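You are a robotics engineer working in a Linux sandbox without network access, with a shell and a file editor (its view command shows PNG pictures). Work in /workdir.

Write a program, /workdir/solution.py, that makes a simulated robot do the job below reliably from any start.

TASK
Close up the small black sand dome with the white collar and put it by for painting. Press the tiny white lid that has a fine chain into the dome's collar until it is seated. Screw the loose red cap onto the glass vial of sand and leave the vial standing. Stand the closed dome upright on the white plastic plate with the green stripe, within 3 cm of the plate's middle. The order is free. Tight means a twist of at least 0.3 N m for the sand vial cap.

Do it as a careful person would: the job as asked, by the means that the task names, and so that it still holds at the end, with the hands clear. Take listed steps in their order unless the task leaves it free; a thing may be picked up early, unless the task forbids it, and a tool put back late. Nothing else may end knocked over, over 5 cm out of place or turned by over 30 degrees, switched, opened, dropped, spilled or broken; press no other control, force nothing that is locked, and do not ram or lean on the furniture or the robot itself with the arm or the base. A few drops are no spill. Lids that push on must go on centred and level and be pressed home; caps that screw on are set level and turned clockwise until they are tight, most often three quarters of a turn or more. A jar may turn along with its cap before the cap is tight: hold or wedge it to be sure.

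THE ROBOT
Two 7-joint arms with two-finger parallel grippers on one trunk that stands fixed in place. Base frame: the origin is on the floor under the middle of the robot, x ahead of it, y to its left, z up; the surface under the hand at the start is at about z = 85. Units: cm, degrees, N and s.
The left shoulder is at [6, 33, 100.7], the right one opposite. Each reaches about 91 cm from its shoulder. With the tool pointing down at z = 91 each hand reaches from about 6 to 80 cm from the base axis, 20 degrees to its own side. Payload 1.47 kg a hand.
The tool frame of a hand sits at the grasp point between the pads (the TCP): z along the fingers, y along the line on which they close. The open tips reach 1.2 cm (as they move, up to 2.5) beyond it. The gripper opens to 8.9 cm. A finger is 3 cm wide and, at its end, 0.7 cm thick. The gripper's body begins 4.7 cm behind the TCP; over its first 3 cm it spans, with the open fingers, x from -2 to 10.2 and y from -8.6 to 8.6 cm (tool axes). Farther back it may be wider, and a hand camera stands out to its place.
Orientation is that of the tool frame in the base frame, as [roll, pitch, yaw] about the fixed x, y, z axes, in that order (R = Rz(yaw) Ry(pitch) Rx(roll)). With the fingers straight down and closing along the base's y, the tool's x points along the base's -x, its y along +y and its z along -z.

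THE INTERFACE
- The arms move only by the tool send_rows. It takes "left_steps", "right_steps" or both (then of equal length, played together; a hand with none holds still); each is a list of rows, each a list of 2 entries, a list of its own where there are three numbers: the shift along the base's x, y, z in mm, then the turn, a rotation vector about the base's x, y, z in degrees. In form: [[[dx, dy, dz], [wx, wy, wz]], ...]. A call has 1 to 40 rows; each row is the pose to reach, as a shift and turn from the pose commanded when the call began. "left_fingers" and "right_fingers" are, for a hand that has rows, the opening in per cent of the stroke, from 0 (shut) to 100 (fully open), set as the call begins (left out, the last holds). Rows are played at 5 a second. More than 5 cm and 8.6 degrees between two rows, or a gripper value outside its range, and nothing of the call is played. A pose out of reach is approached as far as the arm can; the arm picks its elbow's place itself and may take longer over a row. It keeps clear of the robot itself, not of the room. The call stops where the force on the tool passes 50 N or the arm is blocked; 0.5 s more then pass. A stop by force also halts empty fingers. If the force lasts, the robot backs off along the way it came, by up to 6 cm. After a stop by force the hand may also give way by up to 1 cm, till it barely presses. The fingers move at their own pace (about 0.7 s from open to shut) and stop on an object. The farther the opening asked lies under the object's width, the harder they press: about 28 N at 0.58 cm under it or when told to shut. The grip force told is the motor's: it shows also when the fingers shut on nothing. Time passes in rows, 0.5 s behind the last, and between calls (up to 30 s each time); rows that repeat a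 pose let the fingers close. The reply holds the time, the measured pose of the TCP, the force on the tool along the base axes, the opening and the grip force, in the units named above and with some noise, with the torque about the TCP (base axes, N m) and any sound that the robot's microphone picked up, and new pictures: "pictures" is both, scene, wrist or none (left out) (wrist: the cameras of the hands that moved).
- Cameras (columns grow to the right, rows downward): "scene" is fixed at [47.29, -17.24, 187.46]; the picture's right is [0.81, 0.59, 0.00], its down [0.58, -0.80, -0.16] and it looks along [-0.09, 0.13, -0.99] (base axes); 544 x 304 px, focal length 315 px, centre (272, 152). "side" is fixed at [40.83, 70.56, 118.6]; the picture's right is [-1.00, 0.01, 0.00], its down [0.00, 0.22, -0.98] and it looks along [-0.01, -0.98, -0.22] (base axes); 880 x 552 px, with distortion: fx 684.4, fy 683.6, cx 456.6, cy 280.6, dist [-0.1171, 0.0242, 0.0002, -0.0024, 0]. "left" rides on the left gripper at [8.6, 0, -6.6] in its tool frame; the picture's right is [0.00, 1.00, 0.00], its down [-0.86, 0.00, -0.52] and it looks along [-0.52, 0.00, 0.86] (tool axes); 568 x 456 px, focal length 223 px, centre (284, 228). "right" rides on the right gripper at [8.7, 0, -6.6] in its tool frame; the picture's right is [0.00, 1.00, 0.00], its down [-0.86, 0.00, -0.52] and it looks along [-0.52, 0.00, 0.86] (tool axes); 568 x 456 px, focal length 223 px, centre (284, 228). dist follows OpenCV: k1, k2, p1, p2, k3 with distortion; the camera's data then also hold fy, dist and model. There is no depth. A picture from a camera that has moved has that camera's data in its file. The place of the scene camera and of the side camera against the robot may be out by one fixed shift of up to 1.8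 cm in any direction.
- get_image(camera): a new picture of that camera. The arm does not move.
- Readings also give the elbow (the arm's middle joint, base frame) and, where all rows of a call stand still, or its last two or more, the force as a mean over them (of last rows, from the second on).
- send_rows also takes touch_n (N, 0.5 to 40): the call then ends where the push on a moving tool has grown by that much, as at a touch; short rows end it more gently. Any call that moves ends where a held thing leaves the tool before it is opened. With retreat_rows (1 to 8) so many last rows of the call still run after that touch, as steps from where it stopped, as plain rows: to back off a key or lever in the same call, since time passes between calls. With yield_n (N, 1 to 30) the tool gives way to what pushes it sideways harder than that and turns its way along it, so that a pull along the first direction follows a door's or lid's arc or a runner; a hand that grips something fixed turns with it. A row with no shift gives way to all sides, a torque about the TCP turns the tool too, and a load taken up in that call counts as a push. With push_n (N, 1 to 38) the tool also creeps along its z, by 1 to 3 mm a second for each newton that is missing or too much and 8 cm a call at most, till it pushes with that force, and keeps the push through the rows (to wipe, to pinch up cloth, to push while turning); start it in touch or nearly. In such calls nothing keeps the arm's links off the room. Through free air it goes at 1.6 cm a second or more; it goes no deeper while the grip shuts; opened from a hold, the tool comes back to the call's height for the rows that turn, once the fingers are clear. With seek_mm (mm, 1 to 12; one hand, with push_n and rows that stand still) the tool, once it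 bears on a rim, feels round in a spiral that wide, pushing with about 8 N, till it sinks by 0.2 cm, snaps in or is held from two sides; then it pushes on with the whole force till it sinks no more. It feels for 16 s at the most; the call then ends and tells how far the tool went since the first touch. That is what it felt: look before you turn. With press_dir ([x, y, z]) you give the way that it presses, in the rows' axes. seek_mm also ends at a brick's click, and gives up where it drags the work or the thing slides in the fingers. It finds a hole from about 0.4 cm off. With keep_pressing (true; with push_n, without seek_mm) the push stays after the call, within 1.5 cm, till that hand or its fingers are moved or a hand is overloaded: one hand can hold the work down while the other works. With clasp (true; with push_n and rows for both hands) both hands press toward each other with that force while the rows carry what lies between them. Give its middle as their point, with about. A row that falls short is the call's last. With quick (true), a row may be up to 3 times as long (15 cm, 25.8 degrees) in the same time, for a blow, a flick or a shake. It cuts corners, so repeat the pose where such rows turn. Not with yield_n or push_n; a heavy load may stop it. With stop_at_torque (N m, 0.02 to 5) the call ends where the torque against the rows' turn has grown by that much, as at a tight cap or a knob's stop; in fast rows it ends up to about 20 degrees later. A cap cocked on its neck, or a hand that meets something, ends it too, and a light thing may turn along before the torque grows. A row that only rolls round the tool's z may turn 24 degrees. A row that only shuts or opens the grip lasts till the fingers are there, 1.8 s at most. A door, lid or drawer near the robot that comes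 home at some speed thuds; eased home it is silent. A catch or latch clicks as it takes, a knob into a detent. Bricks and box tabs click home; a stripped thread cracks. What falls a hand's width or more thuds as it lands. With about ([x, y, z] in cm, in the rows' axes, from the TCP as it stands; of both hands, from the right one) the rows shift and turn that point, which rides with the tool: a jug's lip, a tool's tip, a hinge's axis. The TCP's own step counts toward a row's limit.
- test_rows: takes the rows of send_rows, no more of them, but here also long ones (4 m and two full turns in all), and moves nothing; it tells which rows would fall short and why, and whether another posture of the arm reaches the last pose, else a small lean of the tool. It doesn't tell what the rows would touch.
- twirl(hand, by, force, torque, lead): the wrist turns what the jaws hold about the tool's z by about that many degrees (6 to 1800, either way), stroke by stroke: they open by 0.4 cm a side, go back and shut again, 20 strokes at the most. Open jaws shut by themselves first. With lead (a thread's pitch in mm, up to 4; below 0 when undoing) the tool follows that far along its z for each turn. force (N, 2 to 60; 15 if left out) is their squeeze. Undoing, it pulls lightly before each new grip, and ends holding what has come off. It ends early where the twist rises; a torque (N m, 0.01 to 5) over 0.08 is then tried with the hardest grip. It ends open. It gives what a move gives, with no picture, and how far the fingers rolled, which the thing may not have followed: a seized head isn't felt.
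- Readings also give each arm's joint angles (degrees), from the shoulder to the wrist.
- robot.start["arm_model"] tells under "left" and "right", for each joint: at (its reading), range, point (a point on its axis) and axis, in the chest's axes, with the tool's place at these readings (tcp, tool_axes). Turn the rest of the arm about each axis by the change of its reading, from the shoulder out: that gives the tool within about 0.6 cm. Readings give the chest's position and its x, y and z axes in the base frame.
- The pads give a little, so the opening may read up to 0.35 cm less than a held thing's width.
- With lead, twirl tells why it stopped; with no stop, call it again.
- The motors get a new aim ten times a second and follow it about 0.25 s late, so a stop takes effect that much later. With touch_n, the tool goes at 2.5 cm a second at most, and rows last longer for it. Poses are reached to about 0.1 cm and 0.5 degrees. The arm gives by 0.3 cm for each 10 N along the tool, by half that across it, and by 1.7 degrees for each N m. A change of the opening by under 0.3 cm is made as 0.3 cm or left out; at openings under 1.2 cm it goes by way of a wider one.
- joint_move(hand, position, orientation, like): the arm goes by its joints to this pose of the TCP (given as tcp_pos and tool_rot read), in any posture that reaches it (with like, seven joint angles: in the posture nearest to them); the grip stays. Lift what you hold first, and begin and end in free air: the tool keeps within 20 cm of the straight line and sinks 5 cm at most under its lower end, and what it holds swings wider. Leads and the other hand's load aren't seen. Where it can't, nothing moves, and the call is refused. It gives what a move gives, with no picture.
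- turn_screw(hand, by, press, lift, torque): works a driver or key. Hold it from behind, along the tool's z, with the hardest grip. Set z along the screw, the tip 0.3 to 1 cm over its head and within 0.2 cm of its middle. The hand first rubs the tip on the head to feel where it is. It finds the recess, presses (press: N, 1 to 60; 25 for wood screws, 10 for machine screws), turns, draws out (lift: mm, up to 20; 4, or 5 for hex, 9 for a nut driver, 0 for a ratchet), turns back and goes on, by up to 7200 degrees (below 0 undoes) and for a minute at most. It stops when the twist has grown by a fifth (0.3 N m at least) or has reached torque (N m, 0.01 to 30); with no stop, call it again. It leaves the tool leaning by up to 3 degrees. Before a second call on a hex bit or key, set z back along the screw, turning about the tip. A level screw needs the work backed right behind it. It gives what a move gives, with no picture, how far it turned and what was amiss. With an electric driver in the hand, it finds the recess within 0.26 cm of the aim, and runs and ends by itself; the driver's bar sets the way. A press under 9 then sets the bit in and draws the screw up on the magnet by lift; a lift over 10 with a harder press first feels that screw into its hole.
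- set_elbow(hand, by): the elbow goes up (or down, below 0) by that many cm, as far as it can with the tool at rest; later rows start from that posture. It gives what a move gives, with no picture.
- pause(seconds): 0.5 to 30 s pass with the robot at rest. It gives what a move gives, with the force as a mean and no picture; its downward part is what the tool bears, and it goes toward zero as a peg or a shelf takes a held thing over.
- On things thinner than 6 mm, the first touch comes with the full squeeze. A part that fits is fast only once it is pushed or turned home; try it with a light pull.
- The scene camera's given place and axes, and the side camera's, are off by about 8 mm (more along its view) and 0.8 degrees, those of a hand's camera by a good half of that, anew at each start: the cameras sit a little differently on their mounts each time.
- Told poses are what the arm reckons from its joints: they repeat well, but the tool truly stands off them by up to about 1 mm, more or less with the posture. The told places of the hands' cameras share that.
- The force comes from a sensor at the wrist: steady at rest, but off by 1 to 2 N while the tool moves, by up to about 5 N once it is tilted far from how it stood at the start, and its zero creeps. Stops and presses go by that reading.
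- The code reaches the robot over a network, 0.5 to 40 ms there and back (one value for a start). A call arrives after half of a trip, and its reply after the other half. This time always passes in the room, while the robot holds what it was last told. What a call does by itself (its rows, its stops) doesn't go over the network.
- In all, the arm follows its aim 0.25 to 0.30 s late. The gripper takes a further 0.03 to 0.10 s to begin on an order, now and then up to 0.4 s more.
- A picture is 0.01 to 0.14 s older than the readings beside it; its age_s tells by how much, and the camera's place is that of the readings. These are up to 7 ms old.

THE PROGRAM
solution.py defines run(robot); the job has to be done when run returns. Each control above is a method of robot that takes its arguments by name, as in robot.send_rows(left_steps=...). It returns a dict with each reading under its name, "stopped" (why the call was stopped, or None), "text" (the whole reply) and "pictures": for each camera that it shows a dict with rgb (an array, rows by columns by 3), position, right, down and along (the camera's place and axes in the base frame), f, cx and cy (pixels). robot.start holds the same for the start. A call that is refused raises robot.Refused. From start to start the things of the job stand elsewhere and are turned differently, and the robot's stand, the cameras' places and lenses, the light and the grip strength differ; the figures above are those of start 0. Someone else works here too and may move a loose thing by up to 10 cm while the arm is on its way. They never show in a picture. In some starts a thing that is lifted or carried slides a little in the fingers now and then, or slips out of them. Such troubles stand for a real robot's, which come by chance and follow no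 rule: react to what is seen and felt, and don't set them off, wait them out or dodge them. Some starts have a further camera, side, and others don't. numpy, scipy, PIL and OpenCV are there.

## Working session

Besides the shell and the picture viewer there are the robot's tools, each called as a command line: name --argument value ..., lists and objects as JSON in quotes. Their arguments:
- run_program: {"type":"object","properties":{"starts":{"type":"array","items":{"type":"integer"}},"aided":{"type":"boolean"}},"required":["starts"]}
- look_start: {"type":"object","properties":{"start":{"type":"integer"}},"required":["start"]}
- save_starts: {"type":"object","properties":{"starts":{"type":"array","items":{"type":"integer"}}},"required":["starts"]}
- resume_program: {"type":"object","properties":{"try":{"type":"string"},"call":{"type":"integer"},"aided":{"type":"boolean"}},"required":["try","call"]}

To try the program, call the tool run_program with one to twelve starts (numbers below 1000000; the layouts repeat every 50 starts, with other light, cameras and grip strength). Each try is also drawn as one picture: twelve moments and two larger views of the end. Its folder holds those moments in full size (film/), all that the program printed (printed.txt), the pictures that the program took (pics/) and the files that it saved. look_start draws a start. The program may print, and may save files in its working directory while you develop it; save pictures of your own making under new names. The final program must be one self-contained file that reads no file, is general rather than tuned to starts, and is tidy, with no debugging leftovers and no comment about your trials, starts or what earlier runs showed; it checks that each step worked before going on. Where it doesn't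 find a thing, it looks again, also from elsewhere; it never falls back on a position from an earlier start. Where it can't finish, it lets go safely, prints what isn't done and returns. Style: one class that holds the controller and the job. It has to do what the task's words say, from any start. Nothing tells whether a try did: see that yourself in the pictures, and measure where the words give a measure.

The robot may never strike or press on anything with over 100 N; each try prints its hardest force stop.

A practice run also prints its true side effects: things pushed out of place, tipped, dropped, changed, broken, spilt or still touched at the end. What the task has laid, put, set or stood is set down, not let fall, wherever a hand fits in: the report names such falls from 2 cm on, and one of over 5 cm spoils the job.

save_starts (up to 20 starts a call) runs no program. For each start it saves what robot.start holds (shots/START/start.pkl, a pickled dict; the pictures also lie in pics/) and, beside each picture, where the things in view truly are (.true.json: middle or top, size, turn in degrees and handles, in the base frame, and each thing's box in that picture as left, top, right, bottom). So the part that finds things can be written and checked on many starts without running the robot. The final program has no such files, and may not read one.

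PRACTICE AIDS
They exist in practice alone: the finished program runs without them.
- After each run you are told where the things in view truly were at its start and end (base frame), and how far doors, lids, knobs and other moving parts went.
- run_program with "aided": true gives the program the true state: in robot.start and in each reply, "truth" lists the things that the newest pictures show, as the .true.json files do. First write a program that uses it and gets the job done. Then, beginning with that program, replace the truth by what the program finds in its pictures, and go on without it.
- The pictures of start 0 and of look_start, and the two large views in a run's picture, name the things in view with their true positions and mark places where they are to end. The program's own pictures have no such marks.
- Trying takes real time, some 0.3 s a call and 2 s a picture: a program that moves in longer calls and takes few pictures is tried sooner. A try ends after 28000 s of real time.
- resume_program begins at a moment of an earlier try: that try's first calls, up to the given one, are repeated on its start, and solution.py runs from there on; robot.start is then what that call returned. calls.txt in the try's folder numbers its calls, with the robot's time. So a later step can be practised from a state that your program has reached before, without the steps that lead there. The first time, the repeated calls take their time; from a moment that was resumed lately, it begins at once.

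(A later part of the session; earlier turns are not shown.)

```bash
cd /workdir; ls; ls src dev; wc -l src/*.py; cat dev/mk.sh
```

```text
__pycache__
dev
lst.py
pics
runs
shots
solution.py
src
start0
dev:
ba.py
base.py
e1.py
e10.py
e11.py
e12.py
e13.py
e14.py
e15.py
e16.py
e17.py
e18.py
e19.py
e2.py
e20.py
e21.py
e22.py
e3.py
e4.py
e5.py
e6.py
e7.py
e8.py
e9.py
ed.py
geo.py
hm.py
inout.pkl
kin.py
lay.py
lg.sh
lib.py
mk.sh
off.py
ov.sh
src_bak1
src_bak2
t.py
t2.py
t3.py
tr.sh
view.py
wrap.py
x11.npy

src:
0_head.py
1_arms.py
2_eyes.py
3_relief.py
3b_room.py
4_find.py
5_fit.py
6_locate.py
6b_pick.py
7_lid.py
8_vial.py
9_run.py
  108 src/0_head.py
  109 src/1_arms.py
  107 src/2_eyes.py
   55 src/3_relief.py
   99 src/3b_room.py
   79 src/4_find.py
   52 src/5_fit.py
  122 src/6_locate.py
  112 src/6b_pick.py
  225 src/7_lid.py
  127 src/8_vial.py
   51 src/9_run.py
 1246 total
#!/bin/bash
# mk.sh [experiment file]  -> solution.py with dev wrapper ; mk.sh final -> clean
cd /workdir
if [ "$1" = final ]; then cat src/*.py > solution.py; else cat src/*.py dev/wrap.py $1 > solution.py; fi
python -m py_compile solution.py && python -m pyflakes solution.py 2>/dev/null | head; wc -l solution.py
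```

```bash
cd /workdir; cat src/0_head.py src/1_arms.py
```

```text
"""Close the sand dome, cap the sand vial and stand the dome on the plate."""
import contextlib
import itertools
from collections import namedtuple
from types import SimpleNamespace

import cv2
import numpy as np
from scipy import ndimage
from scipy.optimize import least_squares
from scipy.spatial.transform import Rotation

UP = np.array([0.0, 0.0, 1.0])
SIDE = {"left": 1, "right": -1}
OTHER = {"left": "right", "right": "left"}
STROKE = 8.89
CELL, RISE = 0.2, 0.4
AREA = (np.array([20.0, -54.0]), np.array([90.0, 58.0]))
# Where the left hand looks over the bench from, as x, y, yaw and lean; the right hand mirrors it.
SURVEY = [(46, 24, 10, 0), (62, 26, 70, -25), (60, 10, 30, 10), (52, 16, 150, -10), (44, 2, 100, -25)]

# Turned shapes as (height along the axis, radius), in cm.
LID = np.array([(-0.66, 0.56), (0.0, 0.74), (0.25, 0.61), (0.39, 0.32)])
COLLAR = np.array([(0.0, 0.95)])
BODY = np.array([(-4.25, 2.2), (-2.0, 2.15), (-1.1, 1.8), (-0.4, 1.2)])
CAP = np.array([(-0.55, 1.45), (0.5, 1.45)])
VIAL = np.array([(0.1, 1.38), (5.0, 1.38), (6.6, 1.15)])
PLATE = np.array([12.0, 8.4])

# lies: the ways a thing may rest, as the shape to fit, its stuff, the height of its origin and its tilt;
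# merit: the least fit that is believed; hang: how far it reaches below its origin when carried;
# depth: how far the finger tips go past its origin.
Thing = namedtuple("Thing", "lies merit width height hang depth")
THINGS = {
    "dome": Thing([(COLLAR, "white", 4.35, 0), (COLLAR, "white", 4.75, 0)], 0.12, 4.3, 4.9, 4.35, 3.3),
    "vial": Thing([(VIAL, None, 0, 0), (CAP + [6.6, 0], "red", 0, 0)], 0.08, 2.8, 7.4, 0, -4.0),
    "cap": Thing([(CAP, "red", 0.55, 0), (CAP, "red", 1.45, 90)], 0.12, 2.9, 1.2, 1.5, 0.42),
    "lid": Thing([(LID, "white", -0.55, 76), (LID, "white", -0.35, 145)], 0.12, 1.4, 1.5, 3.7, 0.6),
    "plate": Thing([], 0.3, 0, 0, 0, 0)}
# The height and the yaws of the tool for a close look, where more than a plain one is needed.
SCANS = {"dome": (9.5, (40, 120, 200, 280)), "lid": (12, (40, 105, 170, 235))}
CHAIN = 3.2  # from the lid's flange to the middle of the bar at the chain's end
PLUG = 0.68  # from the lid's flange to its lower face
LID_YAW = 280  # of the left tool while the right camera watches the lid
# Two ways for the bar through the collar: along the bar in half lengths, height, and cm a row.
THREADING = [[(-0.95, 1, 0.3), (-0.95, 0.1, 0.15), (0.65, 0.1, 0.06), (0, -0.5, 0.08), (0, -2, 0.15)],
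             [(-0.75, 1, 0.3), (-0.75, 0.22, 0.15), (0.5, 0.22, 0.05), (0, -0.5, 0.08), (0, -2, 0.15)]]
PITCH = 0.4
TWIST = 0.38
HINDRANCE = 10


def unit(v):
    return np.asarray(v, float) / np.linalg.norm(v, axis=-1, keepdims=True)


def heading(yaw, tilt=90.0):
    """The direction with this bearing, so many degrees off the vertical."""
    yaw, tilt = np.radians(np.broadcast_arrays(yaw, tilt))
    return np.stack([np.cos(yaw) * np.sin(tilt), np.sin(yaw) * np.sin(tilt), np.cos(tilt)], axis=-1)


def attitude(angles):
    """Tool axes for (yaw, lean, roll). At zero the fingers point down, with the camera toward the robot."""
    yaw, lean, roll = angles
    return Rotation.from_euler("ZYX", [yaw, -lean, roll], degrees=True).as_matrix() * [-1, 1, -1]


def tip_reach(gap):
    """How far the finger tips stand beyond the TCP."""
    return np.sqrt(5.5 ** 2 - ((gap - 1.8) / 2) ** 2) - 3


def gripper_boxes(gap):
    """The gripper as boxes (x, y and z ranges) in the tool frame."""
    inner, tip = gap / 2, tip_reach(gap)
    finger = [(-1.5, 1.5, inner, inner + 0.7, tip - 3.8, tip),
              (-0.8, 0.8, inner + 0.7, inner + 1.35, tip - 4.5, tip - 1),
              (-1.4, 1.4, inner + 0.3, inner + 1.8, tip - 6.5, tip - 3.8)]
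    finger += [(-0.7, 0.7, inner + 1.5 + 0.9 * k, inner + 2.4 + 0.9 * k, tip - 6.3 - 0.5 * k, tip - 4.9 - 0.5 * k)
               for k in range(4)]
    mirrored = [(x0, x1, -y1, -y0, z0, z1) for x0, x1, y0, y1, z0, z1 in finger]
    body = [(-2.3, 2.3, -5.1, 5.1, -8, -4.6), (-3.7, 3.7, -5, 5, -17, -8),
            (-5.6, -3.3, -1.7, 1.7, -12, -8.3), (7.4, 11, -1.3, 1.3, -10, -5.8), (-4.8, 4.8, -4.8, 4.8, -29, -17)]
    return np.array(finger + mirrored + body).reshape(-1, 3, 2)


class Job:
    class Setback(Exception):
        """A step did not go as planned."""

    def __init__(self, robot):
        self.robot, self.state = robot, robot.start
        self.random = np.random.default_rng(0)
        self.aim = {hand: (None, np.zeros(3)) for hand in SIDE}
        self.mount = {hand: np.zeros(6) for hand in SIDE}
        self.matches = {hand: [] for hand in SIDE}
        self.overview = {hand: [] for hand in SIDE}
        self.held = {hand: None for hand in SIDE}
        self.table = 85.0
        self.relief = np.zeros(self.cell(AREA[1]), np.float32)
        self.places, self.views, self.chosen, self.misses, self.tried = {}, [], [], [], []
        self.threaded = self.seated = self.tight = self.upset = False
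        self.sound, self.sides = "", itertools.cycle((100, 340, 220))
        self.map_room()
        for hand in SIDE:
            self.aim_here(hand)

    # ---- the arms ----

    def pose(self, hand):
        return (np.array(self.state[hand + "_tcp_pos"], float),
                Rotation.from_euler("xyz", self.state[hand + "_tool_rot"], degrees=True).as_matrix())

    def gap(self, hand):
        return self.state[hand + "_finger_gap"]

    def aim_here(self, hand):
        place, axes = self.pose(hand)
        angles = Rotation.from_matrix(axes * [-1, 1, -1]).as_euler("ZYX", degrees=True) * [1, -1, 1]
        angles[0] += 360 * np.round((self.aim[hand][1][0] - angles[0]) / 360)
        self.aim[hand] = place, angles

    @staticmethod
    def line(start, goal, step=4.0, turn=8.0):
        """Poses (place and angles in one) that lead straight from start to goal."""
        count = int(max(np.linalg.norm(goal[:3] - start[:3]) / step, np.linalg.norm(goal[3:] - start[3:]) / turn)) + 1
        return np.linspace(start, goal, count + 1)[1:]

    def follow(self, hand, way, gap=None, hold=1, **options):
        """Go along poses. Returns whether a touch or twist that was asked for ended the move."""
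        way = np.vstack([way] + [way[-1]] * hold)
        if gap is not None:
            options[hand + "_fingers"] = float(np.clip(100 * gap / STROKE, 0, 100))
        most = 20 if np.ptp(way[:, 3:], axis=0).sum() > 150 else 40
        for part in np.split(way, range(most, len(way), most)):
            base, back = self.aim[hand][0], attitude(self.aim[hand][1]).T
            rows = [[(10 * (pose[:3] - base)).tolist(),
                     Rotation.from_matrix(attitude(pose[3:]) @ back).as_rotvec(degrees=True).tolist()] for pose in part]
            self.state = self.robot.send_rows(**{hand + "_steps": rows}, **options)
            self.aim[hand] = part[-1, :3], part[-1, 3:]
            stopped, self.sound = self.state["stopped"], self.state.get("heard") or self.sound
            if stopped:
                self.aim_here(hand)
                if "left the tool" in stopped or not options.keys() & {"touch_n", "stop_at_torque"}:
                    raise self.Setback(stopped)
                return True
        place, axes = self.pose(hand)
        twist = Rotation.from_matrix(axes @ attitude(way[-1, 3:]).T).magnitude()
        if np.linalg.norm(place - way[-1, :3]) > 1.2 or twist > 0.1:
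            self.aim_here(hand)
            raise self.Setback(f"the {hand} hand fell short")
        return False

    def move(self, hand, place=None, angles=None, step=4.0, turn=8.0, **options):
        start = np.concatenate(self.aim[hand])
        goal = np.concatenate([start[:3] if place is None else place, start[3:] if angles is None else angles])
        return self.follow(hand, self.line(start, goal, step, turn), **options)

    def shift(self, hand, by, **options):
        return self.move(hand, self.aim[hand][0] + by, **options)

    def fingers(self, hand, gap):
        self.move(hand, gap=gap, hold=4)

    def holds(self, hand, name):
        return self.state[hand + "_finger_force"] > 4 and -0.3 < self.gap(hand) - THINGS[name].width < 0.2

    @staticmethod
    def span(hand, place, angles):
        """The way from the shoulder to the wrist."""
        return place - 24.7 * attitude(angles)[:, 2] - [6, 33 * SIDE[hand], 100.7]

    def spare_reach(self, hand, place, angles):
        span, along = self.span(hand, place, angles), attitude(angles)[:, 2]
        return 62.5 - np.hypot(np.linalg.norm(np.cross(span, along)) - 7.6, span @ along)

    def reaches(self, hand, place, angles):
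        return (self.spare_reach(hand, place, angles) > 0 and np.linalg.norm(self.span(hand, place, angles)) > 24
                and 20 <= angles[0] * SIDE[hand] <= 290)

    @staticmethod
    def inward(hand, place):
        """The bearing from a place to the arm's shoulder, counted as for the left arm."""
        return np.degrees(np.arctan2(33 - SIDE[hand] * place[1], 6 - place[0])) % 360

    def straighten(self, hand, place, angles):
        """Go by the joints to the usual posture: the elbow over the line from shoulder to hand, no joint near its end."""
        inward = self.inward(hand, place)
        like = [180 - inward, 10, 0, 100, 0, 90, np.clip(SIDE[hand] * angles[0] - inward, -170, 170)]
        with contextlib.suppress(self.robot.Refused):
            self.state = self.robot.joint_move(
                hand=hand, position=place.tolist(), like=[float(angle) for angle in like],
                orientation=Rotation.from_matrix(attitude(angles)).as_euler("xyz", degrees=True).tolist())
            self.aim[hand] = place, angles
            if self.state["stopped"]:
                self.aim_here(hand)

    def unwind(self, hand):
        """Free an arm whose wrist has flipped or that has run into the end of a joint."""
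        joints, (place, angles) = np.array(self.state[hand + "_joint angles"]), self.aim[hand]
        if joints[5] < 0 or abs(joints[::2]).max() > 170:
            with contextlib.suppress(self.Setback):
                self.move(hand, np.append(place[:2], self.table + 27), angles - [30 * np.sign(joints[6]) * SIDE[hand], 0, 0])
            self.straighten(hand, *self.rest(hand))

    def rest(self, hand):
        return np.array([32, 40 * SIDE[hand], self.table + 28]), np.array([90.0 * SIDE[hand], 0, 0])

    def park(self, hand):
        place, angles = self.rest(hand)
        if np.linalg.norm(self.aim[hand][0] - place) > 1:
            self.travel(hand, place, angles)
            joints = self.state[hand + "_joint angles"]
            if abs(joints[2]) > 25 or joints[5] < 0:
                self.straighten(hand, place, angles)
```

```bash
cd /workdir; cat src/2_eyes.py src/3_relief.py src/3b_room.py
```

```text
    # ---- pictures and the cameras' mounts ----

    def look(self, hand):
        return self.take_in(hand, self.robot.get_image(camera=hand)["pictures"][hand])

    def take_in(self, hand, picture):
        u, _, v = np.linalg.svd(np.column_stack([picture["right"], picture["down"], picture["along"]]))
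        view = SimpleNamespace(
            hand=hand, log=np.log(np.float32(picture["rgb"]) + 12), told=(np.array(picture["position"], float), u @ v),
            lens=np.array([[picture["f"], 0, picture["cx"] - 0.5], [0, picture["f"], picture["cy"] - 0.5], [0, 0, 1]]),
            tool=self.pose(hand), gap=self.gap(hand), drift=0)
        view.grey = view.log.mean(2)
        view.free = self.free_pixels(view)
        return view

    def free_pixels(self, view, margin=4):
        """Where the gripper does not hide the scene."""
        mask = np.ones(view.grey.shape, np.uint8)
        place, axes = view.tool
        for box in gripper_boxes(view.gap)[:14]:
            corners = np.array(list(itertools.product(*box))) @ axes.T + place
            cv2.fillConvexPoly(mask, cv2.convexHull(self.project(view, corners).round().astype(np.int32)), 0)
        mask[int(len(mask) * 0.86):] = 0
        return cv2.erode(mask, None, iterations=margin if self.mount[view.hand].any() else 20)

    def camera(self, view, mount=None):
        """The camera's place and axes, corrected for how it sits on its mount."""
        mount = self.mount[view.hand] if mount is None else mount
        place, axes = view.told
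        return place + view.drift + axes @ mount[:3], axes @ Rotation.from_rotvec(mount[3:6]).as_matrix()

    def project(self, view, points):
        place, axes = self.camera(view)
        seen = (np.asarray(points) - place) @ (view.lens @ axes.T).T
        return seen[..., :2] / np.maximum(seen[..., 2:], 0.5)

    def plane(self, view, z):
        """The homography from (x, y) on the level plane at z to the view's pixels."""
        place, axes = self.camera(view)
        return view.lens @ axes.T @ np.column_stack([[1, 0, 0], [0, 1, 0], z * UP - place])

    def flatten(self, view, image, z, grid, outside=0, how=cv2.INTER_LINEAR):
        """An image of the view, drawn onto a grid (corner, cell, shape) on the level plane at z."""
        (x, y), cell, shape = grid
        onto = self.plane(view, z) @ [[0, cell, x], [cell, 0, y], [0, 0, 1]]
        flat = cv2.warpPerspective(image, onto, shape[::-1], flags=how | cv2.WARP_INVERSE_MAP, borderValue=[outside] * 4)
        flat[np.add.outer(onto[2, 1] * np.arange(shape[0]), onto[2, 0] * np.arange(shape[1])) + onto[2, 2] < 1] = outside
        return flat

    @staticmethod
    def grain(grey, size=2.0):
        """The fine texture of an image, with its contrast evened out."""
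        fine = grey - cv2.GaussianBlur(grey, (0, 0), size)
        return fine / np.sqrt(cv2.GaussianBlur(fine * fine, (0, 0), size * 1.5) + 0.004 ** 2)

    def match_table(self, one, two, coarse):
        """Rays, in each camera's axes, to the same patches of the table top."""
        places = [self.camera(view)[0] for view in (one, two)]
        cell = coarse * (max(places[0][2], places[1][2]) - self.table) / one.lens[0, 0]
        size = int(520 / coarse)
        corner = (places[0] + places[1])[:2] / 2 - cell * size / 2
        grid, flats, shared = (corner, cell, (size, size)), [], 1
        for view, place in zip((one, two), places):
            blur = 0.8 * cell * view.lens[0, 0] / (place[2] - self.table)
            flat = self.flatten(view, cv2.GaussianBlur(view.grey, (0, 0), blur), self.table, grid)
            flats.append(np.uint8(np.clip(128 + 45 * self.grain(flat, 3.0), 0, 255)))
            shared = shared & self.flatten(view, view.free, self.table, grid)
        spots = np.argwhere(cv2.erode(shared, np.ones((25, 25), np.uint8))[::10, ::10])[:, ::-1].astype(np.float32) * 10
        if len(spots) < 10:
            return None
        ahead = cv2.calcOpticalFlowPyrLK(*flats, spots, None, winSize=(25, 25), maxLevel=1)[0]
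        back, _, error = cv2.calcOpticalFlowPyrLK(*flats[::-1], ahead, None, winSize=(25, 25), maxLevel=1)
        good = (np.linalg.norm(back - spots, axis=1) < 0.3) & (error[:, 0] < 32)
        rays = []
        for view, found in ((one, spots), (two, ahead)):
            place, axes = self.camera(view)
            points = np.column_stack([corner + found[good, ::-1] * cell, np.full(good.sum(), self.table)])
            rays.append((points - place) @ axes)
        return *(SimpleNamespace(told=view.told, drift=0) for view in (one, two)), *rays, cell

    def calibrate(self, views, rounds=(1,)):
        """Fit one hand's camera mount and the table's height so that the views agree on the table top."""
        hand, settled = views[0].hand, 10 * any(self.matches.values())

        def misses(values):
            found = [values[:6] / [3, 3, 3, 0.03, 0.03, 0.03], [(values[6] - self.table) * settled]]
            for one, two, rays1, rays2, cell in matches:
                spots = []
                for view, rays in ((one, rays1), (two, rays2)):
                    place, axes = self.camera(view, values)
                    rays = rays @ axes.T
                    spots.append(place + rays * ((values[6] - place[2]) / rays[:, 2:]))
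                found.append((spots[0] - spots[1])[:, :2].ravel() / cell)
            return np.concatenate(found)

        for coarse in rounds:
            matches = [self.match_table(one, two, coarse) for one, two in itertools.combinations(views, 2)]
            matches = self.matches[hand] + [match for match in matches if match]
            values = np.append(self.mount[hand], self.table)
            for scale in (1, 0.25):
                values = least_squares(misses, values, loss="cauchy", f_scale=scale,
                                       x_scale=[1, 1, 1, 0.03, 0.03, 0.03, 1]).x
            self.mount[hand], self.table = values[:6], self.table if settled else values[6]
        self.matches[hand] = matches
        for view in views:
            view.free = self.free_pixels(view)

    # ---- the relief of the table ----

    def sweep(self, views, deep):
        """Give each view the height of what its pixels show, by trying level planes against the other views."""
        rows, columns = views[0].grey.shape
        marks, nearness = [], np.append(np.arange(0.995, 1.09, 0.005), 1.09 * 1.012 ** np.arange(75))
        if deep:
            nearness = np.append(np.arange(0.26, 0.97, 0.02), nearness)
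        for view in views:
            soft = cv2.GaussianBlur(view.log, (0, 0), 0.7)
            grey = soft.mean(2)
            marks.append(np.dstack([0.5 * self.grain(grey), 2 * (grey - np.median(grey[view.free > 0])),
                                    4 * (soft[..., 0] - soft[..., 2]), 9 * (1 - view.free)]).astype(np.float32))
        for view, own in zip(views, marks):
            room = self.camera(view)[0][2] - self.table
            levels = self.table + room * (1 - 1 / nearness)
            best, view.heights = np.full((2, rows, columns), 1.3, np.float32)
            view.heights[:] = np.nan
            for z in levels:
                first, second = np.full((2, rows, columns), 3, np.float32)
                back = np.linalg.inv(self.plane(view, z))
                for other, theirs in zip(views, marks):
                    if other is not view:
                        moved = cv2.warpPerspective(theirs, self.plane(other, z) @ back, (columns, rows),
                                                    flags=cv2.INTER_LINEAR | cv2.WARP_INVERSE_MAP, borderValue=[9] * 4)
                        cost = cv2.blur(np.minimum(cv2.transform(cv2.absdiff(moved, own), np.ones((1, 4))), 2), (7, 7))
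                        first, second = np.minimum(first, cost), np.minimum(second, np.maximum(first, cost))
                cost = (first + second) / 2 + 0.04 * (z > self.table + 1.8) + 0.02 * (z < self.table - 0.5)
                better = (cost < best) & (view.free > 0)
                best[better], view.heights[better] = cost[better], z
            view.heights = cv2.medianBlur(np.nan_to_num(view.heights), 5)
            view.heights[view.heights == 0] = np.nan

    def fuse(self, views, low, high, growth):
        """Redraw the relief between two corners, wherever enough swept views see it; it may rise by so much."""
        first, last = (np.clip(self.cell(corner), 0, self.relief.shape) for corner in (low, high))
        window = np.s_[first[0]:last[0], first[1]:last[1]]
        grid = (AREA[0] + first * CELL, CELL, tuple(last - first))
        relief, sure = np.zeros(grid[2], np.float32), np.zeros(grid[2], bool)
        ceiling = ndimage.maximum_filter(self.relief[window], 5) + growth
        for height in np.arange(0, 19, 0.15):
            z = self.table + height
            below = z - np.array([self.flatten(view, view.heights, z, grid, np.nan, cv2.INTER_NEAREST) for view in views])
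            slack = 0.2 + 0.03 * height
            hits, free = (abs(below) < slack).sum(0), (below > slack).sum(0)
            solid = (hits >= 2 + (height > 12)) & (hits > 2 * free) & ((free == 0) | (height < 6) | (hits >= 4))
            solid &= height < ceiling
            relief[solid] = height - np.where(abs(below) < slack, below, 0).sum(0)[solid] / hits[solid]
            sure |= solid
        self.relief[window][sure] = relief[sure]

    @staticmethod
    def cell(point):
        return np.round((np.asarray(point)[..., :2] - AREA[0]) / CELL).astype(int)

    def round_about(self, name, margin):
        """The cells that a thing covers where it was last seen."""
        spots = AREA[0] + np.stack(np.indices(self.relief.shape), axis=-1) * CELL
        return np.linalg.norm(spots - self.places[name][:2], axis=2) < THINGS[name].width / 2 + margin

    def note(self, name, pose):
        """Keep where a thing is now, and clear the relief where it was."""
        if name in self.places:
            self.relief[self.round_about(name, 0.7)] = 0
        self.places[name] = pose
        self.map_room()

    def map_room(self, without=(), floor=0.0):
        """Work out, level by level, how far each cell is from whatever stands there, but for some things."""
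        relief = cv2.morphologyEx(self.relief, cv2.MORPH_OPEN, np.ones((2, 2), np.uint8))
        relief = cv2.morphologyEx(relief, cv2.MORPH_CLOSE, np.ones((5, 5), np.uint8))
        patches, _ = ndimage.label(relief > 1.5)
        relief[(patches > 0) & (np.bincount(patches.ravel())[patches] < 45)] = 0
        for name in self.places:
            relief[self.round_about(name, 0.7)] = 0
        for name in self.places.keys() - set(without) - {held.name for held in self.held.values() if held}:
            relief = np.maximum(relief, self.round_about(name, 0.1) * THINGS[name].height)
        self.room = []
        for height in np.arange(0, 22, RISE):
            solid = np.uint8(relief > max(height - RISE, floor + 0.4))
            self.room.append(np.minimum(cv2.distanceTransform(1 - solid, cv2.DIST_L2, 5), 50)
                             - cv2.distanceTransform(solid, cv2.DIST_L2, 3).clip(0, 50))
        self.room = np.array(self.room) * np.float32(CELL)

    @staticmethod
    def skin(boxes):
        """Points over the faces of boxes."""
        points = []
        for box in boxes:
            pitch = 0.35 if np.ptp(box, axis=1).prod() < 25 else 0.9
            block = np.stack(np.meshgrid(*[np.linspace(*span, int(np.ptp(span) / pitch) + 2) for span in box]), axis=-1)
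            face = np.ones(block.shape[:3], bool)
            face[1:-1, 1:-1, 1:-1] = False
            points.append(block[face])
        return np.vstack(points)

    def leeway(self, points):
        """How far each point is, sideways, from the nearest obstacle."""
        index = np.column_stack([(points[:, 2] - self.table) / RISE, (points[:, :2] - AREA[0]) / CELL])
        return ndimage.map_coordinates(self.room, index.T, order=1, mode="nearest")

    def clearance(self, hand, skin, place, angles):
        """The least leeway of the gripper and of the underside of what it holds."""
        points, held = skin @ attitude(angles).T, self.held[hand]
        if held:
            thing = THINGS[held.name]
            under = heading(np.arange(0, 360, 20)) * thing.width / 2 - thing.hang * UP
            points = np.vstack([points, attitude(angles) @ held.spot + under])
        return self.leeway(points + place).min()

    def choose(self, hand, gap, options, way=UP):
        """Of grasps (place, angles, cost) that are come at from this way, the best in reach, with its whole cost."""
        skin, rated = self.skin(gripper_boxes(gap)), []
        for place, angles, cost in options:
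            if self.reaches(hand, place, angles):
                axes = attitude(angles)
                back = -unit(axes[:, 2] * [1, 1, 0]) if way is None else way
                leeway = np.min([self.leeway(skin @ axes.T + place + back * far) for far in (0, 1, 2.5, 5)], axis=0)
                cost += (np.clip(0.6 - leeway, 0, 1.2) ** 2).sum()
                cost += 12 * sum(np.linalg.norm(place - at) < 2 and abs(angles - how).max() < 4 for at, how in self.misses)
                rated.append((place, angles, cost))
        place, angles, cost = min(rated, key=lambda option: option[2], default=(None, None, np.inf))
        self.chosen = [(place, angles)] if rated else []
        return place, angles, cost

    def route(self, hand, start, goal, z, bend, step):
        """Poses up to z, across and down. The tool swings round only while it hangs down, and stays in reach."""
        ends = [np.concatenate([end[:2], [max(end[2], z)], end[3:]]) for end in (start, goal)]
        between = [part * ends[1] + (1 - part) * ends[0] for part in (0.3, 0.7)]
        for pose, end in zip(between, ends):
            pose[:3] += bend * heading(np.degrees(np.arctan2(*(goal - start)[1::-1])) + 90)
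            if abs(goal[3] - start[3]) > 65:
                pose[3:] = end[3], *np.clip(end[4:], -20, 20)
        way = np.vstack([self.line(*pair, step) for pair in itertools.pairwise([start, ends[0], *between, ends[1], goal])])
        for pose in way[:-1]:
            pose[:3] += heading(SIDE[hand] * self.inward(hand, pose)) * max(0, -self.spare_reach(hand, pose[:3], pose[3:]))
        return way

    def travel(self, hand, place, angles, gap=None):
        """Go to a pose through free air, no higher than need be; a load goes round things rather than over them."""
        gap, bends, step = (None, (0, 6, -6, 12, -12), 2.0) if self.held[hand] else (gap, (0,), 3.5)
        skin = self.skin(gripper_boxes(max(self.gap(hand), gap or 0)))
        start, goal = np.concatenate(self.aim[hand]), np.concatenate([place, angles])
        for z, bend in itertools.product(np.arange(min(start[2], goal[2], self.table + 28), self.table + 29), bends):
            level = [pose for pose in self.route(hand, start, goal, z, bend, 1.5) if pose[2] > z - 0.01]
            room = [self.clearance(hand, skin, pose[:3] - UP, pose[3:]) for pose in level]
            if min(room) > min(1.5, room[0] - 0.1, room[-1] - 0.1) > 0 and (not bend or np.min(level, axis=0)[0] > 33):
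                break
        else:
            bend = 0
        self.follow(hand, self.route(hand, start, goal, z, bend, step), gap)
        if abs(self.state[hand + "_joint angles"][2]) > 40:
            self.state = self.robot.set_elbow(hand=hand, by=25)
```

```bash
cd /workdir; cat src/4_find.py src/5_fit.py src/6_locate.py src/6b_pick.py
```

```text
    # ---- finding the things ----

    def likeness(self, view, stuff):
        """How much each pixel looks like this stuff, from 0 to 1."""
        def ramp(values, no, yes):
            return np.clip((values - no) / (yes - no), 0, 1)

        if stuff == "plate or dome":
            return np.max([self.likeness(view, part) for part in ("white", "green", "black")], axis=0)
        red, green, blue = cv2.split(view.log)
        wood = (view.free > 0) & (red - blue > 0.3)
        warm, light = red - blue - np.median((red - blue)[wood]) + 0.58, view.grey - np.median(view.grey[wood])
        if stuff == "black":
            return ramp(light, -0.5, -1.3)
        if stuff == "red":
            return ramp(red - green, 0.3, 0.65)
        if stuff == "green":
            return ramp(green - red, 0.0, 0.08) * ramp(green - blue, 0.08, 0.2)
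        if stuff == "wood":
            return ramp(abs(warm - 0.58), 0.25, 0.12) * ramp(abs(light), 0.5, 0.25)
        white = ramp(abs(warm), 0.5, 0.15) * ramp(light, -0.7, -0.1)
        if stuff == "white":
            return white
        if stuff == "small white":
            height = np.nan_to_num(view.heights) - np.float32(self.table)
            return white * ramp(height, 0.7, 1.1) * ramp(height, 2.6, 2.1)
        around = [cv2.medianBlur(np.uint8(np.clip(image * 80 + 128, 0, 255)), 71) / np.float32(80) - 1.6
                  for image in (light, warm)]
        return (ramp(np.maximum((around[0] - light) / 0.3, (around[1] - warm) / 0.15), 0.15, 1)
                * ramp(light, -1.3, -0.9) * ramp(warm, 0.1, 0.25) * ramp(red - green, 0.45, 0.3))

    def section(self, views, stuff, height):
        """How much the views agree that this stuff fills each cell at this height."""
        grid = (AREA[0], CELL, self.relief.shape)
        seen = np.sort([self.flatten(view, np.where(view.free, self.likeness(view, stuff), np.float32(np.nan)),
                                     self.table + height, grid, np.nan) for view in views], axis=0)
        count = (~np.isnan(seen)).sum(0)
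        lower = np.arange(len(views))[:, None, None] < (count + 1) // 2
        return np.where(count >= 2, np.where(lower, seen, 0).sum(0) / np.maximum((count + 1) // 2, 1), 0).astype(np.float32)

    @staticmethod
    def band(image, inner, outer):
        """The mean over a ring round each cell."""
        reach = np.arange(-int(outer / CELL), int(outer / CELL) + 1) * CELL
        radius = np.hypot(*np.meshgrid(reach, reach))
        ring = np.float32((radius >= inner) & (radius <= outer))
        return cv2.filter2D(image, -1, ring / ring.sum())

    @staticmethod
    def oblong(image):
        """How much the image stands out, round each cell, in the shape of the plate."""
        spots = (np.stack(np.indices((85, 85)), axis=-1) - 42) * CELL
        found = []
        for angle in range(0, 180, 6):
            beyond = (abs(spots @ heading([angle, angle + 90])[:, :2].T) - PLATE / 2).max(2)
            inside, outside = np.float32(beyond < 0), np.float32((beyond > 0) & (beyond < 1))
            found.append(cv2.filter2D(image, -1, inside / inside.sum() - outside / outside.sum()))
        return np.max(found, axis=0)

    def spot(self, views, name):
        """Places where the thing may be, with their merit, the best first."""
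        def blob(stuff, height, inner, outer):
            cut = self.section(views, stuff, height)
            return self.band(cut, 0, inner) - self.band(cut, outer, outer * 1.4)

        if name == "dome":
            merit = np.minimum(blob("black", 2.0, 2.0, 2.9) * 1.5, self.band(self.section(views, "white", 4.4), 0.6, 0.9) * 1.5)
        elif name == "cap":
            merit = blob("red", 0.8, 1.2, 1.9)
        elif name == "vial":
            merit = np.maximum(sum(blob("sand", height, 1.3, 2.0) for height in (1, 3, 5)) / 3, blob("red", 6.9, 1.2, 1.9))
        elif name == "plate":
            stripe = self.band(self.section(views, "green", 0.4), 0, 5)
            merit = self.oblong(self.section(views, "plate or dome", 0.4)) * np.minimum(0.4 + 40 * stripe, 1)
        else:
            merit = np.maximum(blob("small white", 1.0, 0.5, 1.1), blob("small white", 1.4, 0.5, 1.1))
        peaks = np.argwhere((merit == ndimage.maximum_filter(merit, 15)) & (merit > 0.15))
        return sorted(((merit[tuple(peak)], AREA[0] + peak * CELL) for peak in peaks), key=lambda found: -found[0])

    # ---- fitting shapes to the pictures ----

    @staticmethod
    def sample(image, pixels):
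        pixels = np.float32(pixels).reshape(len(pixels), -1, 2)
        return cv2.remap(image, pixels[..., 0], pixels[..., 1], cv2.INTER_LINEAR)

    def outline(self, view, shape, centres, axes):
        """For each pose of a turned shape: its middle in the view, points round its outline and their normals."""
        one = unit(np.cross(axes, [0.31, 0.23, 0.11]))
        turn = heading(np.arange(0, 360, 15))[:, :2]
        rim = np.einsum("tk,knd->ntd", turn, np.array([one, np.cross(axes, one)]))
        rims = np.concatenate([(centres + axes * height)[:, None] + rim * radius for height, radius in shape], axis=1)
        pixels = self.project(view, rims)
        middle = pixels.mean(1, keepdims=True)
        ways = heading(np.arange(0, 360, 7.5))[:, :2]
        reach = ((pixels - middle) @ ways.T).max(1)[:, None] / np.maximum(ways @ ways.T, 1e-3)
        return middle, middle + reach.min(2)[..., None] * ways, ways[reach.argmin(2)]

    def judge(self, views, shape, stuff):
        """A function that tells, for each view, how well poses (x, y, z, bearing, tilt) fit the edges in it."""
        images = []
        for view in views:
            red, _, blue = cv2.split(view.log)
            colour = view.log[..., 0] - view.log[..., 1] if stuff == "red" else red - blue
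            like = np.ones_like(red) if stuff is None else self.likeness(view, stuff)
            images.append(cv2.GaussianBlur(np.dstack([view.grey, 1.5 * colour, like, np.float32(view.free)]), (0, 0), 0.6))

        def merits(poses):
            found = []
            for view, image in zip(views, images):
                middle, rim, normals = self.outline(view, shape, poses[:, :3], heading(poses[:, 3], poses[:, 4]))
                near, far, inside = (self.sample(image, pixels) for pixels in
                                     (rim - 0.8 * normals, rim + 0.8 * normals, rim - 2.0 * normals))
                edge = np.sqrt(np.linalg.norm(near[..., :2] - far[..., :2], axis=2) + 0.02) - 0.15
                found.append((edge * inside[..., 2] * far[..., 3] - 0.15 * (1 - inside[..., 2])).mean(1))
            return np.array(found)

        return merits

    def climb(self, merits, guess, spread, leash=0):
        """The best pose near a guess, by random search, with its merit. The leash is the cost of straying."""
        kept, merit = np.empty((0, len(guess))), np.empty(0)
        for k in range(22):
            seeds = kept[self.random.integers(len(kept), size=80)] if k else np.tile(guess, (240, 1))
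            tries = seeds + self.random.normal(size=seeds.shape) * spread * 0.84 ** k
            kept = np.vstack([kept, tries])
            merit = np.append(merit, merits(tries).mean(0) - ((tries - guess) ** 2 * leash).sum(1))
            best = np.argsort(-merit)[:12]
            kept, merit = kept[best], merit[best]
        return kept.mean(0), merit[0]

    # ---- locating ----

    def survey(self, hand):
        """Look over one half of the bench from above."""
        self.park(OTHER[hand])
        views = []
        for x, y, yaw, lean in SURVEY:
            place = np.array([x, y * SIDE[hand], self.table + 24])
            self.travel(hand, place, np.array([yaw * SIDE[hand], lean, 0.0]), STROKE)
            views.append(self.look(hand))
        if not self.matches[hand]:
            self.calibrate(views, rounds=(4, 2, 1))
        self.sweep(views, deep=True)
        self.overview[hand] = views
        self.fuse(self.overview["left"] + self.overview["right"], *AREA, 20)
        self.map_room()

    def scan(self, hand, spot, height, yaws, gap=STROKE):
        """Pictures from above a spot, from several sides."""
        skin, views = self.skin(gripper_boxes(gap)), []
        yaws = SIDE[hand] * np.array(yaws, float)
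        for yaw in yaws[::1 if abs(yaws[0] - self.aim[hand][1][0]) < abs(yaws[-1] - self.aim[hand][1][0]) else -1]:
            place, angles = np.append(spot[:2], self.table + height) + 3 * heading(yaw), np.array([yaw, 0, 0])
            while self.spare_reach(hand, place, angles) < 0:
                place = place + heading(SIDE[hand] * self.inward(hand, place))
            while place[2] < self.table + 24 and self.clearance(hand, skin, place - UP, angles) < 1:
                place = place + UP
            self.travel(hand, place, angles, gap)
            views.append(self.look(hand))
        self.views = views
        return views

    def fit(self, views, name, spot):
        """The pose (x, y, z, bearing, tilt) of a thing that the views show near a spot, with its merit."""
        if name == "plate":
            return np.append(spot, self.table + 0.4), 1
        pixels = [self.project(view, [[*spot, self.table + 1]]) for view in views]
        views = [view for view, pixel in zip(views, pixels) if self.sample(view.free, pixel)[0, 0]][:4] or views
        found, base = [], self.table
        if name == "lid":
            base += ndimage.median_filter(self.relief, 3)[tuple(self.cell(spot))]
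        for shape, stuff, height, tilt in THINGS[name].lies:
            merits = self.judge(views, shape, stuff)
            for bearing in range(0, 360, 90) if tilt else [0]:
                guess = np.array([*spot, base + height, bearing, tilt])
                found.append(self.climb(merits, guess, np.array([0.22, 0.22, 0.1, 30 * (tilt > 0), 0]), [0, 0, 0.25, 0, 0]))
        return max(found, key=lambda fitted: fitted[1])

    def shows(self, point, stuff):
        """Whether the last close views show this stuff round a point."""
        ring = point + 0.25 * heading(np.arange(0, 360, 30))
        return np.median([self.sample(self.likeness(view, stuff), self.project(view, ring)) for view in self.views]) > 0.5

    def find(self, views, name, near=(6, 0), within=80):
        """Poses that the thing may have, as far as these views tell, with their merit, the best first."""
        found = []
        for merit, spot in [found for found in self.spot(views, name) if np.linalg.norm(found[1] - near) < within][:5]:
            pose, shaped = self.fit(views, name, spot)
            found.append((merit * shaped, pose))
        return sorted(found, key=lambda rated: -rated[0])

    def has_chain(self, views, lid):
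        """Whether a chain or its bar lies beside the lid."""
        merits, guess = self.bar_judge(views), lid[:3] - 1.5 * heading(lid[3]) * (lid[4] > 30) - 0.5 * UP
        return any(self.climb(merits, np.append(guess, [bearing, 90]), np.array([1, 1, 0.05, 30, 0]),
                              [0.01, 0.01, 1, 0, 0])[1] > 0.08 for bearing in range(0, 180, 30))

    def orient_cap(self, cap):
        """The cap's pose with its axis toward the closed face. The open face shows by the shadow inside it."""
        if cap[4]:
            wrong = "cap" in self.places and heading(*cap[3:]) @ heading(*self.places["cap"][3:]) < 0
        else:
            ring = cap[:3] + 0.55 * UP + 1.05 * heading(np.arange(0, 360, 15))
            wrong = np.median([np.ptp(self.sample(view.log, self.project(view, ring))[..., 0]) for view in self.views]) > 0.4
        return np.append(cap[:3], [cap[3] + 180, 180 - cap[4]]) if wrong else cap

    def inspect(self, hand, name, spot):
        """Look for a thing closely round a spot. Returns its pose, or None."""
        for _ in range(3):
            views = self.scan(hand, spot, *SCANS.get(name, (12, (50, 130, 210))))
            if len(self.matches[hand]) < 40:
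                self.calibrate(views)
            if name == "lid":
                self.sweep(views, deep=False)
                self.fuse(views, spot[:2] - 12, spot[:2] + 12, 2)
            near = [pose for merit, pose in self.find(views, name, spot[:2], 13)
                    if merit > THINGS[name].merit and (name != "lid" or self.has_chain(views, pose))]
            if not near:
                return None
            if np.linalg.norm(near[0][:2] - spot[:2]) < 3:
                return self.orient_cap(near[0]) if name == "cap" else near[0]
            spot = near[0]
        return None

    def candidates(self, name):
        """Spots to look for a thing at: where it was last, then what the surveys suggest, old and new."""
        if name in self.places:
            yield self.places[name]
        for fresh in (False, True):
            for hand in SIDE if fresh else ():
                self.survey(hand)
            for _, pose in self.find(self.overview["left"] + self.overview["right"], name)[:3]:
                yield pose

    def locate(self, hand, name):
        for spot in self.candidates(name):
            self.park(OTHER[hand])
            pose = self.inspect(hand, name, spot)
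            if pose is not None:
                self.note(name, pose)
                return pose
        raise self.Setback(f"the {name} is not to be found")

    def take_stock(self):
        for hand in SIDE:
            self.survey(hand)
        for name in ("dome", "vial", "cap", "plate"):
            for _, pose in self.find(self.overview["left"] + self.overview["right"], name)[:1]:
                self.note(name, pose)
        return True


    # ---- picking up and setting down ----

    def grasps(self, hand, thing, pose, floor, yaws):
        """Grasps across a thing's axis, with the fingers as nearly along it as the surface under it allows."""
        for yaw in yaws:
            ahead, aside, up = heading(pose[3] - yaw, pose[4])
            slope, skew = (np.degrees(np.arctan2(ahead, up)) + 150) % 360 - 150, np.degrees(np.arcsin(aside))
            for lean in {np.clip(-slope, -62, 30), *((-40, 0) if pose[4] > 40 else ())} if abs(skew) < 19 else ():
                angles, cant = np.array([yaw, lean, 0.0]), abs(slope + lean)
                out, _, down = heading(0, abs(lean))
                corner = np.clip(1.5 - (pose[2] - self.table - floor - thing.depth * down) / max(out, 0.01), 0, 1.05)
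                spot = [np.sign(lean) * corner, 0, tip_reach(thing.width) - thing.depth]
                awkward = abs(SIDE[hand] * yaw - self.inward(hand, pose)) / 200
                yield pose[:3] - attitude(angles) @ spot, angles, 0.04 * skew ** 2 + cant / 20 + 60 * (cant > 22) + awkward

    def confirm(self, hand, name, pose):
        """Make sure, just before the fingers go round it, that the dome or the vial still stands where it stood."""
        merits = self.judge([self.look(hand)], *((BODY, "black") if name == "dome" else (VIAL, None)))
        if self.climb(merits, pose, np.array([0.1, 0.1, 0.1, 0, 0]), [0.3, 0.3, 0.3, 0, 0])[1] < 0.2:
            raise self.Setback(f"the {name} has been moved")

    def pick(self, hand, name, pose, under=None, yaws=None):
        """Close the fingers on a thing, which may rest on another. Keeps where it is in the tool frame."""
        thing = THINGS[name]._replace(depth=0.37) if under == "dome" else THINGS[name]
        gap, floor = 1.4 * thing.width, pose[2] - 0.7 - self.table if name == "lid" and not under else 0
        self.map_room((name, under), floor)
        place, angles, _ = self.choose(hand, gap, self.grasps(hand, thing, pose, floor, yaws or SIDE[hand] * np.arange(20, 290, 3)))
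        if place is None:
            raise self.Setback(f"the {name} is out of reach")
        self.map_room(floor=floor)
        self.travel(hand, place + max(4, thing.depth + 2.5) * UP, angles, gap)
        if thing.height > 4:
            self.confirm(hand, name, pose)
        if self.move(hand, place + 0.4 * UP, step=0.4, touch_n=4):
            raise self.Setback(f"something is in the way of the {name}")
        if self.move(hand, place - 0.3 * UP * (angles[1] < -45), step=0.1, touch_n=2):
            self.shift(hand, 0.03 * UP)
        self.fingers(hand, thing.width - (0.2 if name == "lid" else 0.5))
        if not self.holds(hand, name):
            raise self.Setback(f"the fingers missed the {name}")
        place, axes = self.pose(hand)
        self.held[hand] = SimpleNamespace(name=name, spot=(pose[:3] - place) @ axes * [1, 0, 1],
                                          axis=heading(pose[3], pose[4]) @ axes, free=under != "dome")
        self.map_room(floor=floor)
        return self.held[hand]

    def carried(self, hand, held):
        """The pose of a thing in the fingers."""
        place, axes = self.pose(hand)
        x, y, z = axes @ held.axis
        return np.append(place + axes @ held.spot, np.degrees([np.arctan2(y, x), np.arctan2(np.hypot(x, y), z)]))

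    def take(self, hand, name):
        """Lift a thing off the bench, with the fingers along its axis; if need be, lay it down better first."""
        for _ in range(5):
            held = self.pick(hand, name, self.locate(hand, name))
            self.shift(hand, (4.5 if name == "lid" else 1.5) * UP, step=0.4)
            if -held.axis[2] > (0.87 if name == "lid" else 0.99):
                return held
            self.lay(hand, self.free_spots(hand))
        raise self.Setback(f"the {name} does not lie so that it can be taken")

    def free_spots(self, hand, count=6):
        """Bare places on the bench, each with a cost for the way there and for what stands near."""
        bare = self.band(self.section(self.overview["left"] + self.overview["right"], "wood", 0), 0, 5)[::15, ::15]
        spots = np.array([[*AREA[0] + cell * 15 * CELL, self.table] for cell in np.argwhere(bare > 0.8)]).reshape(-1, 3)
        costs = (np.linalg.norm(spots - self.aim[hand][0], axis=1) / 15 - self.leeway(spots).clip(0, 9) / 1.5
                 + np.linalg.norm(spots[:, :2] - [48, 12 * SIDE[hand]], axis=1) / 10)
        return [(spots[k], costs[k]) for k in np.argsort(costs)[:count]]

    def lay(self, hand, spots):
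        """Set the held thing down at one of these spots, as nearly the way it should rest as the hand can turn it."""
        held, options = self.held[hand], []
        cant, hang = np.degrees(np.arctan2(-held.axis[0], -held.axis[2])), THINGS[held.name].hang
        ways = [(90, 76), (270, -76)] if held.name == "lid" else [(SIDE[hand] * yaw, 0) for yaw in range(20, 290, 10)]
        for (spot, cost), (yaw, slope) in itertools.product(spots, ways):
            angles = np.array([yaw, np.clip(cant - slope, -62, 30), 0])
            cost += abs(cant - slope - angles[1]) / 10 + abs(yaw - self.aim[hand][1][0]) / 200
            options.append((spot + hang * UP - attitude(angles) @ held.spot, angles, cost))
        place, angles, _ = self.choose(hand, 1.4 * THINGS[held.name].width, options)
        if place is None:
            raise self.Setback(f"there is no place for the {held.name}")
        trail = heading(90) * 0.6 * (held.name == "lid")
        self.travel(hand, place + 1.5 * UP - 4 * trail, angles)
        if not self.shift(hand, 6 * (trail - UP), step=0.15, touch_n=3):
            raise self.Setback(f"the {held.name} found nothing to rest on")
        self.let_go(hand)

    def let_go(self, hand):
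        """Open the fingers and draw them back along their length."""
        held, (place, axes) = self.held[hand], self.pose(hand)
        if held or place[2] < self.table + 18:
            self.held[hand] = None
            if held:
                self.note(held.name, self.carried(hand, held))
            self.fingers(hand, max(self.gap(hand), THINGS[held.name].width if held else 0) + 1.1)
            self.shift(hand, -5 * axes[:, 2], step=0.7)

    def feel_in(self, hand, place, pitch):
        """Dab round a place where the held thing rests on a rim, on two grids. Returns whether it sank in."""
        grid = np.array([a * heading(0) + b * heading(60) for a, b in itertools.product(range(-3, 4), repeat=2)])
        between = grid + heading(30) / np.sqrt(3)
        for offset in sorted(grid, key=np.linalg.norm)[:19] + sorted(between, key=np.linalg.norm)[:27]:
            way = np.tile(np.concatenate(self.aim[hand]), (10, 1))
            way[2:, :2] = (place + pitch * offset)[:2]
            way[:, 2] = place[2] + np.array([0.4, 0.6, 0.6, 0.5, 0.3, 0.15, 0.05, -0.05, -0.13, -0.2])
            self.follow(hand, way, hold=2)
            if self.pose(hand)[0][2] < place[2] - 0.11:
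                return True
        self.shift(hand, 0.8 * UP, step=0.4)
        return False
```

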